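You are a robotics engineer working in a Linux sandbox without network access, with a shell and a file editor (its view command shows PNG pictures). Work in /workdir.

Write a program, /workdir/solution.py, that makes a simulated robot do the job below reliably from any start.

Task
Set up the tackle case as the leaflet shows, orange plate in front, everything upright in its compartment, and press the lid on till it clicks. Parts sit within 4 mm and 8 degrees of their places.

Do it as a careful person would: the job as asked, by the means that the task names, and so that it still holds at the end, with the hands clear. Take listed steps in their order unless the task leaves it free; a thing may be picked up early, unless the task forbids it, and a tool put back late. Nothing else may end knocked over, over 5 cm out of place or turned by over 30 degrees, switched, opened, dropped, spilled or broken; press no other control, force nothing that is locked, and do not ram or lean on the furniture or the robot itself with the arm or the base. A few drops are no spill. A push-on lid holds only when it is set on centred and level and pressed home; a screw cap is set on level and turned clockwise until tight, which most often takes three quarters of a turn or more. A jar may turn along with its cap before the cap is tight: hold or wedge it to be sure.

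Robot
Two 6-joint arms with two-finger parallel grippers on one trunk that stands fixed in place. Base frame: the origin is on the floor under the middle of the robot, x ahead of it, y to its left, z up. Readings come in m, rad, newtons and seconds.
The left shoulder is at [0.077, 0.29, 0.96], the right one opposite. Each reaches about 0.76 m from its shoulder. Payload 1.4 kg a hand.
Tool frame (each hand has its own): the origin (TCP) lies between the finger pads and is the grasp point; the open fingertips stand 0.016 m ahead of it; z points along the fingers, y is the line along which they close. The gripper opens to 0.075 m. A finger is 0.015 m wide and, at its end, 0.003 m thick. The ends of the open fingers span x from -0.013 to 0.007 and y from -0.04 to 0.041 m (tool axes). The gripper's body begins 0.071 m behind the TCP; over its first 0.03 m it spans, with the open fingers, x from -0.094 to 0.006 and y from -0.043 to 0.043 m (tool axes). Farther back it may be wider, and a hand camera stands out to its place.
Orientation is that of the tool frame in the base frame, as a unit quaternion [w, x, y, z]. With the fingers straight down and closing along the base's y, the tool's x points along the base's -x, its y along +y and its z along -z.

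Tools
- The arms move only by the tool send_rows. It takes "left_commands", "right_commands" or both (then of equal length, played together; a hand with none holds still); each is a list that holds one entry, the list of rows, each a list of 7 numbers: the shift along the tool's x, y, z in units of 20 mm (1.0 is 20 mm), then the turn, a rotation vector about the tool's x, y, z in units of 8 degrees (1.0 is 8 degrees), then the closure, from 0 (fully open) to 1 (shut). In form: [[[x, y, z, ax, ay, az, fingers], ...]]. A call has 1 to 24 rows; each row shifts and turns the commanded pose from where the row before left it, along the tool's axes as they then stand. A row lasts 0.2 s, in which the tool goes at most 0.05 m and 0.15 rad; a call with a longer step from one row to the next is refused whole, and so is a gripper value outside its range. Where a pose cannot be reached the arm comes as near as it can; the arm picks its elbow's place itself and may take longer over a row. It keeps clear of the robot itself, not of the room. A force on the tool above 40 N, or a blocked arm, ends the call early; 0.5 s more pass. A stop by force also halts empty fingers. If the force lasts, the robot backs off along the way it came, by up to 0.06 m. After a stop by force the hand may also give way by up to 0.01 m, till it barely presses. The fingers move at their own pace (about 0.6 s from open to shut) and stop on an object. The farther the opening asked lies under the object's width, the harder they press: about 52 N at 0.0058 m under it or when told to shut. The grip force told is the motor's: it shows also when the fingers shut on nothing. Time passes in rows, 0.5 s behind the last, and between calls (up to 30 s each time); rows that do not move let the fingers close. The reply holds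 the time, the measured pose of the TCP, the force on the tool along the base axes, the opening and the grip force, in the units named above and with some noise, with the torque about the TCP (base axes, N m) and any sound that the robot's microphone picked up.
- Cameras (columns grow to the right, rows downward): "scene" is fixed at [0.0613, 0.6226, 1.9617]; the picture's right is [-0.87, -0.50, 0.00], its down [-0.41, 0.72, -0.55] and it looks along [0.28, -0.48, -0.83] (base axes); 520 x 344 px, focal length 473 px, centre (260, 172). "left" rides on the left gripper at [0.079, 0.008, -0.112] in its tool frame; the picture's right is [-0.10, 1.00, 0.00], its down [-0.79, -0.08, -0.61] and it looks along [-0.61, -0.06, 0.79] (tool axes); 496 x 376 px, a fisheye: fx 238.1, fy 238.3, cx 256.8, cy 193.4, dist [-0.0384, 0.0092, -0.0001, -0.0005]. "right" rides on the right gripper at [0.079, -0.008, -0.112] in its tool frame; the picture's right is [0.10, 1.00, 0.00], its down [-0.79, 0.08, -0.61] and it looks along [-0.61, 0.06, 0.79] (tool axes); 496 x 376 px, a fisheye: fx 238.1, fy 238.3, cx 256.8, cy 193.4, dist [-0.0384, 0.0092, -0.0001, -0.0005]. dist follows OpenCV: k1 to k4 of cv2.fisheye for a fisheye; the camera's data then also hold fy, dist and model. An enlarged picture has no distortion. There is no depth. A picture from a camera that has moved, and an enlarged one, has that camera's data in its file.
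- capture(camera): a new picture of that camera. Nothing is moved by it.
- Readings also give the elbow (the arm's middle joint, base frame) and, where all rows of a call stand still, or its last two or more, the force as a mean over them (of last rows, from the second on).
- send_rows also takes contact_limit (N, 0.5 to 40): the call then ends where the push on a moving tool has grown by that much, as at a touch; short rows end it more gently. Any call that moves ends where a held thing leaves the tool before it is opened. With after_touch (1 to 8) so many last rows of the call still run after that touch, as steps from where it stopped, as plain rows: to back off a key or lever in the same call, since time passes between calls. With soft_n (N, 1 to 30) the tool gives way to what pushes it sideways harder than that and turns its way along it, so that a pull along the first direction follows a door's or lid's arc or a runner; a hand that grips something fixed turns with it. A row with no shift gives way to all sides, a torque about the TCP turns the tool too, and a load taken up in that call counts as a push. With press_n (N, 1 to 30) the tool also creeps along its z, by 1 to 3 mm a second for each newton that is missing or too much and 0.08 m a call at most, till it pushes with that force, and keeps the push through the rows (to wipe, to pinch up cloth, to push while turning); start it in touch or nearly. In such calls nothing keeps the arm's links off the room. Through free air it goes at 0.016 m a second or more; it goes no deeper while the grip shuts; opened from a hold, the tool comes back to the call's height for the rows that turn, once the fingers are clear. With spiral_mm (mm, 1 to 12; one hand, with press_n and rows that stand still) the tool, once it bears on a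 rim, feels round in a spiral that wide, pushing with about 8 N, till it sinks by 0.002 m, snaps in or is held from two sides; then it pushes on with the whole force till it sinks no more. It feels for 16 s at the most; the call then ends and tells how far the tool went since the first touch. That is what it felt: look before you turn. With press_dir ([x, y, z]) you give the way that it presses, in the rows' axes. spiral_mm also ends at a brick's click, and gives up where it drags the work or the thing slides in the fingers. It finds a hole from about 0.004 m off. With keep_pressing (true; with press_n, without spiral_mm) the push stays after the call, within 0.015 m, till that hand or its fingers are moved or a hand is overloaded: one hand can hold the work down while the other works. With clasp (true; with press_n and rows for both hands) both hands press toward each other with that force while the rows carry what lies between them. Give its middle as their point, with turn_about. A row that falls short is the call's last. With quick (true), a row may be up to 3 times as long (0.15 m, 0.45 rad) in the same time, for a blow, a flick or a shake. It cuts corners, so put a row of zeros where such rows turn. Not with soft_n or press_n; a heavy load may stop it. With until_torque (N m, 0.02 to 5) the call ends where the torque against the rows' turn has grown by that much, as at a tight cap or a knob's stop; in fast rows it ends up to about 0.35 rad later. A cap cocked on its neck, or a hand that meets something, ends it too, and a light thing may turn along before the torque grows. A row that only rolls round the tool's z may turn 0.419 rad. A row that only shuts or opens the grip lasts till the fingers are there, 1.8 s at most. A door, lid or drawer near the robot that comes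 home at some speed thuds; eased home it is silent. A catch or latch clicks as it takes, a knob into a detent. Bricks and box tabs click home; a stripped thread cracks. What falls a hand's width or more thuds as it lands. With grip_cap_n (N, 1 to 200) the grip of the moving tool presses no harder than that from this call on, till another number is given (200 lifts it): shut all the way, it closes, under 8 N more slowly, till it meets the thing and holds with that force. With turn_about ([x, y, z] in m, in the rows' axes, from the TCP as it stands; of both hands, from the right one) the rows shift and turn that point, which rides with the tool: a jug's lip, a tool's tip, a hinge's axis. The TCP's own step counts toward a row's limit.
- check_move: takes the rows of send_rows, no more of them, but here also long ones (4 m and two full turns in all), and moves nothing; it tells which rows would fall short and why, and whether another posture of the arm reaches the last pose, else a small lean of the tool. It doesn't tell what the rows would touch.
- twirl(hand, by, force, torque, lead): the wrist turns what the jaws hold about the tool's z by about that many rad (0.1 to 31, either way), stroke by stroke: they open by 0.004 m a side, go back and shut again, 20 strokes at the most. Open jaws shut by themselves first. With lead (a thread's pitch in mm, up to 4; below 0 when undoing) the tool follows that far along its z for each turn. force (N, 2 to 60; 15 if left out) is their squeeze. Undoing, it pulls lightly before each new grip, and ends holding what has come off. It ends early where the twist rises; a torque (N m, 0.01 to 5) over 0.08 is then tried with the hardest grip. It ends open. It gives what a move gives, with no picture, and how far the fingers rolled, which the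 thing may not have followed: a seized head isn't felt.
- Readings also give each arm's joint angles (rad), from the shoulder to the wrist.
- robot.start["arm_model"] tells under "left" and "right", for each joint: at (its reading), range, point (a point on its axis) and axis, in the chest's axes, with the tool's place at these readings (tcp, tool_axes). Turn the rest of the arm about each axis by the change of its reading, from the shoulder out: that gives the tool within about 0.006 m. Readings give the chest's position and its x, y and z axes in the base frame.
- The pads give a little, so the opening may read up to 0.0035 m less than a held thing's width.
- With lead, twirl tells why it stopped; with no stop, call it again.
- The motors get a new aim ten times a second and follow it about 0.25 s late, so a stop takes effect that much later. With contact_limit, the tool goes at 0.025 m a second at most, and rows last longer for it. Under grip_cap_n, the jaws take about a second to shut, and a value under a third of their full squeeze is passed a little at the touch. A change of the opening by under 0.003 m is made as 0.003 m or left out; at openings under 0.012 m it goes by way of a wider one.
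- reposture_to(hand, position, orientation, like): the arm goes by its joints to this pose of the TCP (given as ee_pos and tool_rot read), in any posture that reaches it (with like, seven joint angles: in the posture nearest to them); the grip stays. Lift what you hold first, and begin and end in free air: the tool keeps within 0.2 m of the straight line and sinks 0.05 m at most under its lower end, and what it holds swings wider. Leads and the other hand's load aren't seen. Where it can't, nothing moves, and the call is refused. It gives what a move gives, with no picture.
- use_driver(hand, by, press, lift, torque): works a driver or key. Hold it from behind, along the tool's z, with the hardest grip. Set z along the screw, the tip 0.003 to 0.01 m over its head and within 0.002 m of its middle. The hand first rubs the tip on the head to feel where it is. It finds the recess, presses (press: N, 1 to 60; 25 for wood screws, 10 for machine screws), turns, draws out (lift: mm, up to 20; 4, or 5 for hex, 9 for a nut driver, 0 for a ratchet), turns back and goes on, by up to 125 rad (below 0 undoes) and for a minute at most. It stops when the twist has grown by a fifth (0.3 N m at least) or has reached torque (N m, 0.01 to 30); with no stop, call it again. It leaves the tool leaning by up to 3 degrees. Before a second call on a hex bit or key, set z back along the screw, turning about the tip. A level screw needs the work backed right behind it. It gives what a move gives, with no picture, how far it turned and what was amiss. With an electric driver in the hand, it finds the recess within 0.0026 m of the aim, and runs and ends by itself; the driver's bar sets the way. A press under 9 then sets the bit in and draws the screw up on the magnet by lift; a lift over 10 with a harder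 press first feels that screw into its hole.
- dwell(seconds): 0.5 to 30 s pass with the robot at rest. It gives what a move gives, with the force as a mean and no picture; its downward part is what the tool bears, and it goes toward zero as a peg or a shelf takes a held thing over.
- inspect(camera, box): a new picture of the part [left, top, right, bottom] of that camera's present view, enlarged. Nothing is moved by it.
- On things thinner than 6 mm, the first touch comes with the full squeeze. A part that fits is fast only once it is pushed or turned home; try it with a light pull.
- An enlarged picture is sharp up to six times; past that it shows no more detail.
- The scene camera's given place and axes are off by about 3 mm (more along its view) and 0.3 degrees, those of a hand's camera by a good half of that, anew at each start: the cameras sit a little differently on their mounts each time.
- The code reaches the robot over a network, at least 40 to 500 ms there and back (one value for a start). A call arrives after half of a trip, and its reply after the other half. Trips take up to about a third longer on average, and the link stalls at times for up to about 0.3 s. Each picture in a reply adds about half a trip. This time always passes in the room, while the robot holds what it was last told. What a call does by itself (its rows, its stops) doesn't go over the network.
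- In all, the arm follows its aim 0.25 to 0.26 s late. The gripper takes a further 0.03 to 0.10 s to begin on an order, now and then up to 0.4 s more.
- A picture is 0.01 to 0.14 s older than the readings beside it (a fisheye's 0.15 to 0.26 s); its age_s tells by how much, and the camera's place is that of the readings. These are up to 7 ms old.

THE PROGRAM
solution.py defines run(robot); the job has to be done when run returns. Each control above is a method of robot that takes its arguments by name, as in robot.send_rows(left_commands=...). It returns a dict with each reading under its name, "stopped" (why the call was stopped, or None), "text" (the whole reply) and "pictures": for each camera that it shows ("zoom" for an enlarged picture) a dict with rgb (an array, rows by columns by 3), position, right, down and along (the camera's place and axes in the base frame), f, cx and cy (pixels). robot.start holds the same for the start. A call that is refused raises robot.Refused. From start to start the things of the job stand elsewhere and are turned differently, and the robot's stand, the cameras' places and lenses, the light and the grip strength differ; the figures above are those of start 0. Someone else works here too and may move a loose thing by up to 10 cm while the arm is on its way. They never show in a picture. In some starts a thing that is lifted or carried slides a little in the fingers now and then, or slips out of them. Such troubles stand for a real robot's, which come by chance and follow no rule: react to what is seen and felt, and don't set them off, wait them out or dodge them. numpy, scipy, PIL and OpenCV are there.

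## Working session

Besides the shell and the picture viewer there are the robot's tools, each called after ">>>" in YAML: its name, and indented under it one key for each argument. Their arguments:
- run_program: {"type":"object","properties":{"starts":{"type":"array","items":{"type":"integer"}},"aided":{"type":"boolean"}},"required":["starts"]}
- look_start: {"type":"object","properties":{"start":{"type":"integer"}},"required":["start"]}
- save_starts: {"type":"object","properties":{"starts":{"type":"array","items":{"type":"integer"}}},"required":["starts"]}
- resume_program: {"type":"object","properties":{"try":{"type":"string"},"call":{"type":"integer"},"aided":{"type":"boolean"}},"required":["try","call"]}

Start 0 reads:
time: 0.0
left_ee_pos: [0.3037, 0.1366, 0.9857]
left_tool_rot: [0.001, 0.003, 1.0, -0.004]
left_ft_force: [-0.4, -0.3, 0.3]
left_ft_torque: [-0.01, 0.04, 0.0]
left_gripper_width: 0.0749
left_finger_force: 0.0
left_joint angles: [0.513, 0.218, 0.0, 1.559, 1.358, 1.564, 0.51]
left_elbow: [0.1272, 0.262, 1.2179]
right_ee_pos: [0.2525, -0.4738, 0.9616]
right_tool_rot: [0.0, 0.001, 1.0, -0.002]
right_ft_force: [-0.4, -0.8, -0.6]
right_ft_torque: [-0.03, 0.01, 0.02]
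right_gripper_width: 0.0749
right_finger_force: 0.1
right_joint angles: [-0.632, 0.082, 0.0, 1.812, 1.244, 1.574, -0.63]
right_elbow: [0.0938, -0.3249, 1.2228]
chest position: [0.0, 0.0, 0.9598]
chest axes: [[1.0, -0.0004, 0.0], [0.0004, 1.0, 0.0], [0.0, 0.0, 1.0]]
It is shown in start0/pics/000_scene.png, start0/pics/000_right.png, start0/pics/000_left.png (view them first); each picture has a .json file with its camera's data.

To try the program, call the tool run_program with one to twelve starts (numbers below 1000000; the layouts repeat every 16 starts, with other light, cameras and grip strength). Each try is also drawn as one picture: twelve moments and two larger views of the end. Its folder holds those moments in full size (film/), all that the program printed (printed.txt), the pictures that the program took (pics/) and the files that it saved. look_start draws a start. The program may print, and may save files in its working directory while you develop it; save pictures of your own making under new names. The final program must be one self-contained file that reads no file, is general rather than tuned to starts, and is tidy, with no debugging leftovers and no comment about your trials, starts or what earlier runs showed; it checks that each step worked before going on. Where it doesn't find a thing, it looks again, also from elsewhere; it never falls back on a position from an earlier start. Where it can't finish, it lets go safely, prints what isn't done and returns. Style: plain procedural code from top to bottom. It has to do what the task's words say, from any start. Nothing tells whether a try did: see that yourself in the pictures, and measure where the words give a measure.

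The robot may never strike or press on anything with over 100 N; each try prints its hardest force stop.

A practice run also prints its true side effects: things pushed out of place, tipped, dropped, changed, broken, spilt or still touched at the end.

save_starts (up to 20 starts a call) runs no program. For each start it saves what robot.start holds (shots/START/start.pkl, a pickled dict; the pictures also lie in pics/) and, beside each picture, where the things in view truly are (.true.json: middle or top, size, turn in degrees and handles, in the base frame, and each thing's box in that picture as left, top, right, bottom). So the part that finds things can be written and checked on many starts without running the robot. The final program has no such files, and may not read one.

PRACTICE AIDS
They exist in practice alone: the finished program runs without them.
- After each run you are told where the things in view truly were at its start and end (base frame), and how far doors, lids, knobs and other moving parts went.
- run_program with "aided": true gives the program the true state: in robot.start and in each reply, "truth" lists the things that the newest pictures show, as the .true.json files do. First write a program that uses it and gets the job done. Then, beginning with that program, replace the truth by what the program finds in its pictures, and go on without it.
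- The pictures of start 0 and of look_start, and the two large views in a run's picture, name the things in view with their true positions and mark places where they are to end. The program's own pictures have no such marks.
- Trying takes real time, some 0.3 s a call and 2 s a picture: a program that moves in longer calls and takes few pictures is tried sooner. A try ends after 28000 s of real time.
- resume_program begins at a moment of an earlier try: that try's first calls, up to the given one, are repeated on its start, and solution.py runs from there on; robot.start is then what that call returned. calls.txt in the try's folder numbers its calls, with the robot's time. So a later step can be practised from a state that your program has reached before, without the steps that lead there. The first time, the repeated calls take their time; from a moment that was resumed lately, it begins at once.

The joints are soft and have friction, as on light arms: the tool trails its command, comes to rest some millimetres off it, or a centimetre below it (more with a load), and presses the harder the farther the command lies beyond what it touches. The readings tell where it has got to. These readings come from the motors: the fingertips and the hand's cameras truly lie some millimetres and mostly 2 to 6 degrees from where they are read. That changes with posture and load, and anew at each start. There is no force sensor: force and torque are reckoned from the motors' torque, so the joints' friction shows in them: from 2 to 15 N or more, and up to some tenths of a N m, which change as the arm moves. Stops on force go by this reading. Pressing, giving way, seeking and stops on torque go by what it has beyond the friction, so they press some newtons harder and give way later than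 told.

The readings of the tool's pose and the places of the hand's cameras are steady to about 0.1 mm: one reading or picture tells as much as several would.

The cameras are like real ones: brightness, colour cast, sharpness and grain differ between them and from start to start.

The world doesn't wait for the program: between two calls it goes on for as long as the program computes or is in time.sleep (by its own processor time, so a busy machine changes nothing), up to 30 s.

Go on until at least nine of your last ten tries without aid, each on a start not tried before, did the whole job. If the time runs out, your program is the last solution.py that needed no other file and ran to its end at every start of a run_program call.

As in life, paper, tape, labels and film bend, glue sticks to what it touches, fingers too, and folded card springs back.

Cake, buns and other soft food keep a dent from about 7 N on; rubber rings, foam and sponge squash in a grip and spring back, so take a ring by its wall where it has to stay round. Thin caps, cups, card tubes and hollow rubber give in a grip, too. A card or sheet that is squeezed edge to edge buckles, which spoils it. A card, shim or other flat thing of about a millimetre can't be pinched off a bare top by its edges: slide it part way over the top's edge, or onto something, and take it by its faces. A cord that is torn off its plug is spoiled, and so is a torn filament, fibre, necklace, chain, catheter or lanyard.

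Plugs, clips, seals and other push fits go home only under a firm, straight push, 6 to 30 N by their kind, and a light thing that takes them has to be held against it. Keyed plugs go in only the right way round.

```bash
cd /workdir; ls -laR . | head -50; for f in start0/pics/*.json; do echo $f; cat $f; echo; done; nproc; free -g; python3 -V; pip list 2>/dev/null
```

```text
.:
total 16
drwxr-xr-x  4 agent agent 4096 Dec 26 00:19 .
drwxr-xr-x 22 root  root  4096 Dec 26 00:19 ..
drwxr-xr-x  2 agent agent 4096 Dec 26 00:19 pics
drwxr-xr-x  3 agent agent 4096 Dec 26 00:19 start0

./pics:
total 8
drwxr-xr-x 2 agent agent 4096 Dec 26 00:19 .
drwxr-xr-x 4 agent agent 4096 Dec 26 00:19 ..

./start0:
total 12
drwxr-xr-x 3 agent agent 4096 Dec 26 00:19 .
drwxr-xr-x 4 agent agent 4096 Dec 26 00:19 ..
drwxr-xr-x 2 agent agent 4096 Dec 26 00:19 pics

./start0/pics:
total 900
drwxr-xr-x 2 agent agent   4096 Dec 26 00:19 .
drwxr-xr-x 3 agent agent   4096 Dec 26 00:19 ..
-rw-r--r-- 1 agent agent    278 Jan  1  1970 000_left.json
-rw-r--r-- 1 agent agent 292751 Jan  1  1970 000_left.png
-rw-r--r-- 1 agent agent    277 Jan  1  1970 000_right.json
-rw-r--r-- 1 agent agent 303176 Jan  1  1970 000_right.png
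-rw-r--r-- 1 agent agent    197 Jan  1  1970 000_scene.json
-rw-r--r-- 1 agent agent 298269 Jan  1  1970 000_scene.png
start0/pics/000_left.json
{"position": [0.2254, 0.1461, 1.0975], "right": [0.1016, 0.9948, -0.0094], "down": [0.7863, -0.0745, 0.6134], "along": [0.6095, -0.0697, -0.7897], "f": 238.1, "cx": 256.8, "cy": 193.4, "fy": 238.3, "dist": [-0.0384, 0.0092, -0.0001, -0.0005], "model": "fisheye", "age_s": 0.251}
start0/pics/000_right.json
{"position": [0.174, -0.4806, 1.0741], "right": [-0.0968, 0.9953, -0.0042], "down": [0.7883, 0.0792, 0.6101], "along": [0.6075, 0.0557, -0.7923], "f": 238.1, "cx": 256.8, "cy": 193.4, "fy": 238.3, "dist": [-0.0384, 0.0092, -0.0001, -0.0005], "model": "fisheye", "age_s": 0.235}
start0/pics/000_scene.json
{"position": [0.0613, 0.6226, 1.9617], "right": [-0.8678, -0.497, 0.0], "down": [-0.4136, 0.7222, -0.5543], "along": [0.2755, -0.481, -0.8323], "f": 472.6, "cx": 260.0, "cy": 172.0, "age_s": 0.034}
2
               total        used        free      shared  buff/cache   available
Mem:               3           0           3           0           0           3
Swap:              0           0           0
Python 3.13.15
```

View /workdir/start0/pics/000_scene.png

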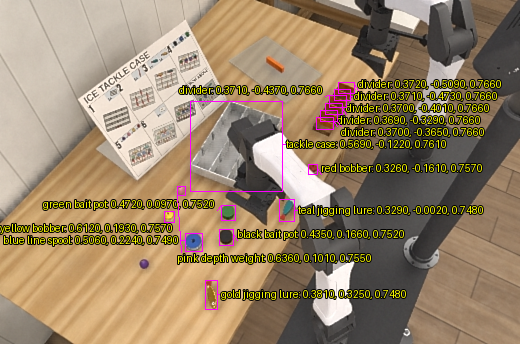

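View /workdir/start0/pics/000_right.png

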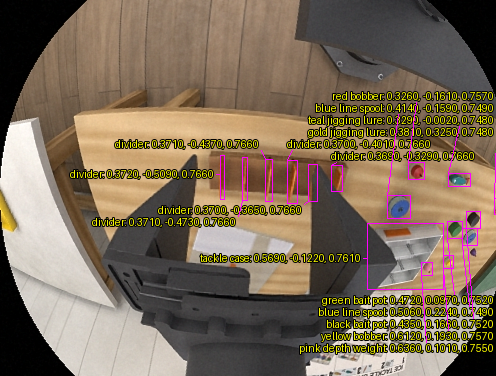

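View /workdir/start0/pics/000_left.png

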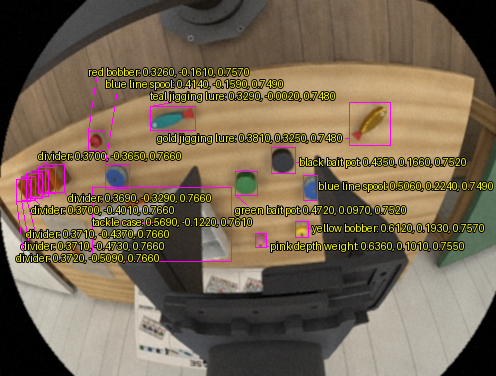

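>>> save_starts:
  starts: [0,1,2,3,4,5,6,7,8,9,10,11,12,13,14,15]

```text
shots/0: start.pkl, pics/000_scene.true.json, pics/000_right.true.json, pics/000_left.true.json
shots/1: start.pkl, pics/000_scene.true.json, pics/000_right.true.json, pics/000_left.true.json
shots/2: start.pkl, pics/000_scene.true.json, pics/000_right.true.json, pics/000_left.true.json
shots/3: start.pkl, pics/000_scene.true.json, pics/000_right.true.json, pics/000_left.true.json
shots/4: start.pkl, pics/000_scene.true.json, pics/000_right.true.json, pics/000_left.true.json
shots/5: start.pkl, pics/000_scene.true.json, pics/000_right.true.json, pics/000_left.true.json
shots/6: start.pkl, pics/000_scene.true.json, pics/000_right.true.json, pics/000_left.true.json
shots/7: start.pkl, pics/000_scene.true.json, pics/000_right.true.json, pics/000_left.true.json
shots/8: start.pkl, pics/000_scene.true.json, pics/000_right.true.json, pics/000_left.true.json
shots/9: start.pkl, pics/000_scene.true.json, pics/000_right.true.json, pics/000_left.true.json
shots/10: start.pkl, pics/000_scene.true.json, pics/000_right.true.json, pics/000_left.true.json
shots/11: start.pkl, pics/000_scene.true.json, pics/000_right.true.json, pics/000_left.true.json
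shots/12: start.pkl, pics/000_scene.true.json, pics/000_right.true.json, pics/000_left.true.json
shots/13: start.pkl, pics/000_scene.true.json, pics/000_right.true.json, pics/000_left.true.json
shots/14: start.pkl, pics/000_scene.true.json, pics/000_right.true.json, pics/000_left.true.json
shots/15: start.pkl, pics/000_scene.true.json, pics/000_right.true.json, pics/000_left.true.json
```

```bash
cd /workdir; ls -R shots/0; cat shots/0/pics/000_scene.true.json; echo; python3 -c "
import pickle
d=pickle.load(open('shots/0/start.pkl','rb'))
for k,v in d.items():
    if k=='pictures':
        for c,p in v.items(): print(c,{a:(b if a!='rgb' else b.shape) for a,b in p.items()})
    else: print(k,':',v)
"; python3 -c "
import numpy,scipy,cv2,PIL
print(numpy.__version__,scipy.__version__,cv2.__version__,PIL.__version__)
import pkgutil
print([m.name for m in pkgutil.iter_modules() if 'site' in str(m.module_finder)])"; which gcc g++ cc; fc-list | head
```

```text
shots/0:
pics
start.pkl

shots/0/pics:
000_left.json
000_left.png
000_left.true.json
000_right.json
000_right.png
000_right.true.json
000_scene.json
000_scene.png
000_scene.true.json
{"time_s": 0.0, "things": [{"name": "tackle case", "centre": [0.569, -0.122, 0.761], "size": [0.28, 0.189, 0.042], "yaw": -84.0, "tilt": 0, "foot_top_z": [0.74, 0.782], "box": [190, 101, 282, 191]}, {"name": "divider", "centre": [0.369, -0.329, 0.766], "size": [0.002, 0.057, 0.036], "yaw": -89.0, "tilt": 0, "foot_top_z": [0.748, 0.784], "box": [316, 117, 333, 129]}, {"name": "divider", "centre": [0.37, -0.365, 0.766], "size": [0.002, 0.057, 0.036], "yaw": -89.0, "tilt": 0, "foot_top_z": [0.748, 0.784], "box": [320, 110, 337, 121]}, {"name": "divider", "centre": [0.37, -0.401, 0.766], "size": [0.002, 0.057, 0.036], "yaw": -89.0, "tilt": 0,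 "foot_top_z": [0.748, 0.784], "box": [325, 103, 342, 114]}, {"name": "divider", "centre": [0.371, -0.437, 0.766], "size": [0.002, 0.057, 0.036], "yaw": -89.0, "tilt": 0, "foot_top_z": [0.748, 0.784], "box": [329, 95, 346, 107]}, {"name": "divider", "centre": [0.371, -0.473, 0.766], "size": [0.002, 0.057, 0.036], "yaw": -89.0, "tilt": 0, "foot_top_z": [0.748, 0.784], "box": [334, 89, 350, 100]}, {"name": "divider", "centre": [0.372, -0.509, 0.766], "size": [0.002, 0.057, 0.036], "yaw": -89.0, "tilt": 0, "foot_top_z": [0.748, 0.784], "box": [338, 82, 354, 93]}, {"name": "gold jigging lure", "centre": [0.381, 0.325, 0.748], "size": [0.077, 0.022, 0.016], "yaw": 135.0, "tilt": 0, "foot_top_z": [0.74, 0.756], "box": [205, 280, 217, 309]}, {"name": "teal jigging lure", "centre": [0.329, -0.002, 0.748], "size": [0.077, 0.022, 0.016], "yaw": -88.0, "tilt": 0, "foot_top_z": [0.74, 0.756], "box": [279, 199, 294, 221]}, {"name": "green bait pot", "centre": [0.472, 0.097, 0.752], "size": [0.039, 0.039, 0.024], "yaw": 74.0, "tilt": 0, "foot_top_z": [0.74, 0.764], "box": [221, 205, 235, 220]}, {"name": "blue line spool", "centre": [0.506, 0.224, 0.749], "size": [0.046, 0.046, 0.019], "yaw": 178.0, "tilt": 0, "foot_top_z": [0.74, 0.759], "box": [185, 233, 202, 251]}, {"name": "blue line spool", "centre": [0.414, -0.159, 0.749], "size": [0.046, 0.046, 0.019], "yaw": -84.0, "tilt": 0, "foot_top_z": [0.74, 0.759]}, {"name": "black bait pot", "centre": [0.435, 0.166, 0.752], "size": [0.039, 0.039, 0.024], "yaw": -60.0, "tilt": 0, "foot_top_z": [0.74, 0.764], "box": [219, 229, 233, 245]}, {"name": "red bobber", "centre": [0.326, -0.161, 0.757], "size": [0.027, 0.027, 0.035], "yaw": -110.0, "tilt": 0, "foot_top_z": [0.74, 0.775], "box": [308, 164, 317, 174]}, {"name": "yellow bobber", "centre":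 [0.612, 0.193, 0.757], "size": [0.027, 0.027, 0.035], "yaw": 51.0, "tilt": 0, "foot_top_z": [0.74, 0.775], "box": [164, 211, 174, 222]}, {"name": "pink depth weight", "centre": [0.636, 0.101, 0.755], "size": [0.026, 0.026, 0.03], "yaw": 165.0, "tilt": 0, "foot_top_z": [0.74, 0.77], "box": [177, 186, 185, 195]}]}
stopped : None
text : time: 0.0
left_ee_pos: [0.3037, 0.1366, 0.9857]
left_tool_rot: [0.001, 0.003, 1.0, -0.004]
left_ft_force: [-0.4, -0.3, 0.3]
left_ft_torque: [-0.01, 0.04, 0.0]
left_gripper_width: 0.0749
left_finger_force: 0.0
left_joint angles: [0.513, 0.218, 0.0, 1.559, 1.358, 1.564, 0.51]
left_elbow: [0.1272, 0.262, 1.2179]
right_ee_pos: [0.2525, -0.4738, 0.9616]
right_tool_rot: [0.0, 0.001, 1.0, -0.002]
right_ft_force: [-0.4, -0.8, -0.6]
right_ft_torque: [-0.03, 0.01, 0.02]
right_gripper_width: 0.0749
right_finger_force: 0.1
right_joint angles: [-0.632, 0.082, 0.0, 1.812, 1.244, 1.574, -0.63]
right_elbow: [0.0938, -0.3249, 1.2228]
chest position: [0.0, 0.0, 0.9598]
chest axes: [[1.0, -0.0004, 0.0], [0.0004, 1.0, 0.0], [0.0, 0.0, 1.0]]
time : 0.0
left_ee_pos : [0.3037, 0.1366, 0.9857]
left_tool_rot : [0.001, 0.003, 1.0, -0.004]
left_ft_force : [-0.4, -0.3, 0.3]
left_ft_torque : [-0.01, 0.04, 0.0]
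left_gripper_width : 0.0749
left_finger_force : 0.0
left_joint angles : [0.513, 0.218, 0.0, 1.559, 1.358, 1.564, 0.51]
left_elbow : [0.1272, 0.262, 1.2179]
right_ee_pos : [0.2525, -0.4738, 0.9616]
right_tool_rot : [0.0, 0.001, 1.0, -0.002]
right_ft_force : [-0.4, -0.8, -0.6]
right_ft_torque : [-0.03, 0.01, 0.02]
right_gripper_width : 0.0749
right_finger_force : 0.1
right_joint angles : [-0.632, 0.082, 0.0, 1.812, 1.244, 1.574, -0.63]
right_elbow : [0.0938, -0.3249, 1.2228]
chest position : [0.0, 0.0, 0.9598]
chest axes : [[1.0, -0.0004, 0.0], [0.0004, 1.0, 0.0], [0.0, 0.0, 1.0]]
scene {'position': array([0.0613, 0.6226, 1.9617]), 'right': array([-0.8678, -0.497 ,  0.    ]), 'down': array([-0.4136,  0.7222, -0.5543]), 'along': array([ 0.2755, -0.481 , -0.8323]), 'f': 472.6, 'cx': 260.0, 'cy': 172.0, 'age_s': 0.034, 'rgb': (344, 520, 3)}
right {'position': array([ 0.174 , -0.4806,  1.0741]), 'right': array([-0.0968,  0.9953, -0.0042]), 'down': array([0.7883, 0.0792, 0.6101]), 'along': array([ 0.6075,  0.0557, -0.7923]), 'f': 238.1, 'cx': 256.8, 'cy': 193.4, 'fy': 238.3, 'dist': array([-0.0384,  0.0092, -0.0001, -0.0005]), 'model': 'fisheye', 'age_s': 0.235, 'rgb': (376, 496, 3)}
left {'position': array([0.2254, 0.1461, 1.0975]), 'right': array([ 0.1016,  0.9948, -0.0094]), 'down': array([ 0.7863, -0.0745,  0.6134]), 'along': array([ 0.6095, -0.0697, -0.7897]), 'f': 238.1, 'cx': 256.8, 'cy': 193.4, 'fy': 238.3, 'dist': array([-0.0384,  0.0092, -0.0001, -0.0005]), 'model': 'fisheye', 'age_s': 0.251, 'rgb': (376, 496, 3)}
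arm_model : {'left': {'at': [0.51348, 0.21886, 0.0, 1.55875, 1.35769, 1.56382, 0.50911], 'range': [[-2.58309, 3.01942], [-1.53589, 2.05949], [0.0, 0.0], [0.03491, 3.05433], [-1.53589, 1.53589], [0.03491, 3.10669], [-2.05949, 2.05949]], 'point': [[0.06, 0.3, -0.0409], [0.0774, 0.2902, 0.0], [0.0774, 0.2902, 0.0], [0.1273, 0.262, 0.2577], [0.3469, 0.1382, 0.2661], [0.3817, 0.1186, 0.1924], [0.3474, 0.1376, 0.1568]], 'axis': [[0.0, 0.0, -1.0], [0.4912, 0.8711, 0.0], [0.0, 0.0, 0.0], [0.4912, 0.8711, 0.0], [0.4912, 0.8711, 0.0], [0.871, -0.4912, 0.0064], [-0.0021, 0.0092, 1.0]], 'slides': [False, False, False, False, False, False, False], 'tcp': [0.3037, 0.1366, 0.0257], 'tool_axes': [[-1.0, 0.0044, -0.0021], [0.0045, 0.9999, -0.0092], [0.0021, -0.0092, -1.0]]}, 'right': {'at': [-0.63111, 0.08273, 0.0, 1.81235, 1.24459, 1.57429, -0.62989], 'range': [[-2.58309, 3.01942], [-1.53589, 2.05949], [0.0, 0.0], [0.03491, 3.05433], [-1.53589, 1.53589], [0.03491, 3.10669], [-2.05949, 2.05949]], 'point': [[0.06, -0.3, -0.0409], [0.0762, -0.3118, 0.0], [0.0762, -0.3118, 0.0], [0.0938, -0.3247, 0.2631], [0.2967, -0.473, 0.2419], [0.3287, -0.4964, 0.168], [0.2968, -0.4732, 0.1326]], 'axis': [[0.0, 0.0, 1.0], [0.59, 0.8074, 0.0], [0.0, 0.0, 0.0], [0.59, 0.8074, 0.0], [0.59, 0.8074, 0.0], [-0.8074, 0.59, -0.002], [-0.0004, -0.004, -1.0]], 'slides': [False, False, False, False, False, False, False], 'tcp': [0.2527, -0.4737, 0.0016], 'tool_axes': [[-1.0, 0.0013, 0.0004], [0.0013, 1.0, -0.004], [-0.0004, -0.004, -1.0]]}}
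2.3.5 1.16.1 4.12.0 12.3.0
['OpenGL', 'PIL', 'absl', 'etils', 'fsspec', 'glfw', 'importlib_resources', 'mujoco', 'numpy', 'scipy', 'typing_extensions', 'zipp']which: no gcc in (/usr/local/sbin:/usr/local/bin:/usr/sbin:/usr/bin:/sbin:/bin)
which: no g++ in (/usr/local/sbin:/usr/local/bin:/usr/sbin:/usr/bin:/sbin:/bin)
which: no cc in (/usr/local/sbin:/usr/local/bin:/usr/sbin:/usr/bin:/sbin:/bin)
bash: fc-list: command not found
```

>>> look_start:
  start: 1

```text
time: 0.0
left_ee_pos: [0.2777, 0.1837, 1.0114]
left_tool_rot: [0.002, 0.002, 1.0, -0.006]
left_ft_force: [0.2, 0.2, 0.1]
left_ft_torque: [-0.03, -0.01, 0.01]
left_gripper_width: 0.0749
left_finger_force: 0.0
left_joint angles: [0.412, 0.052, 0.0, 1.646, 1.436, 1.56, 0.408]
left_elbow: [0.0913, 0.286, 1.2241]
right_ee_pos: [0.3149, -0.1092, 0.9654]
right_tool_rot: [0.003, -0.002, 1.0, 0.006]
right_ft_force: [0.5, 0.4, 0.2]
right_ft_torque: [0.02, -0.01, -0.01]
right_gripper_width: 0.0749
right_finger_force: 0.1
right_joint angles: [0.565, 0.309, 0.0, 1.525, 1.299, 1.564, 0.562]
right_elbow: [0.1442, -0.2461, 1.2121]
chest position: [-0.0, 0.0002, 0.9601]
chest axes: [[1.0, -0.0004, 0.0], [0.0004, 1.0, 0.0], [0.0, 0.0, 1.0]]
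pictures: runs/002_start1/pics/000_scene.png, runs/002_start1/pics/000_right.png, runs/002_start1/pics/000_left.png
```

```bash
cd /workdir; mkdir -p v; python3 -c "
import pickle,numpy as np,cv2
for g in range(4):
    ims=[]
    for s in range(4*g,4*g+4):
        d=pickle.load(open(f'shots/{s}/start.pkl','rb'))
        ims.append(cv2.resize(d['pictures']['scene']['rgb'],None,fx=1.8,fy=1.8,interpolation=cv2.INTER_CUBIC))
    m=np.vstack([np.hstack(ims[:2]),np.hstack(ims[2:])])
    cv2.imwrite(f'v/scenes{g}.png',m[...,::-1])
"
```

```text
(no output)
```

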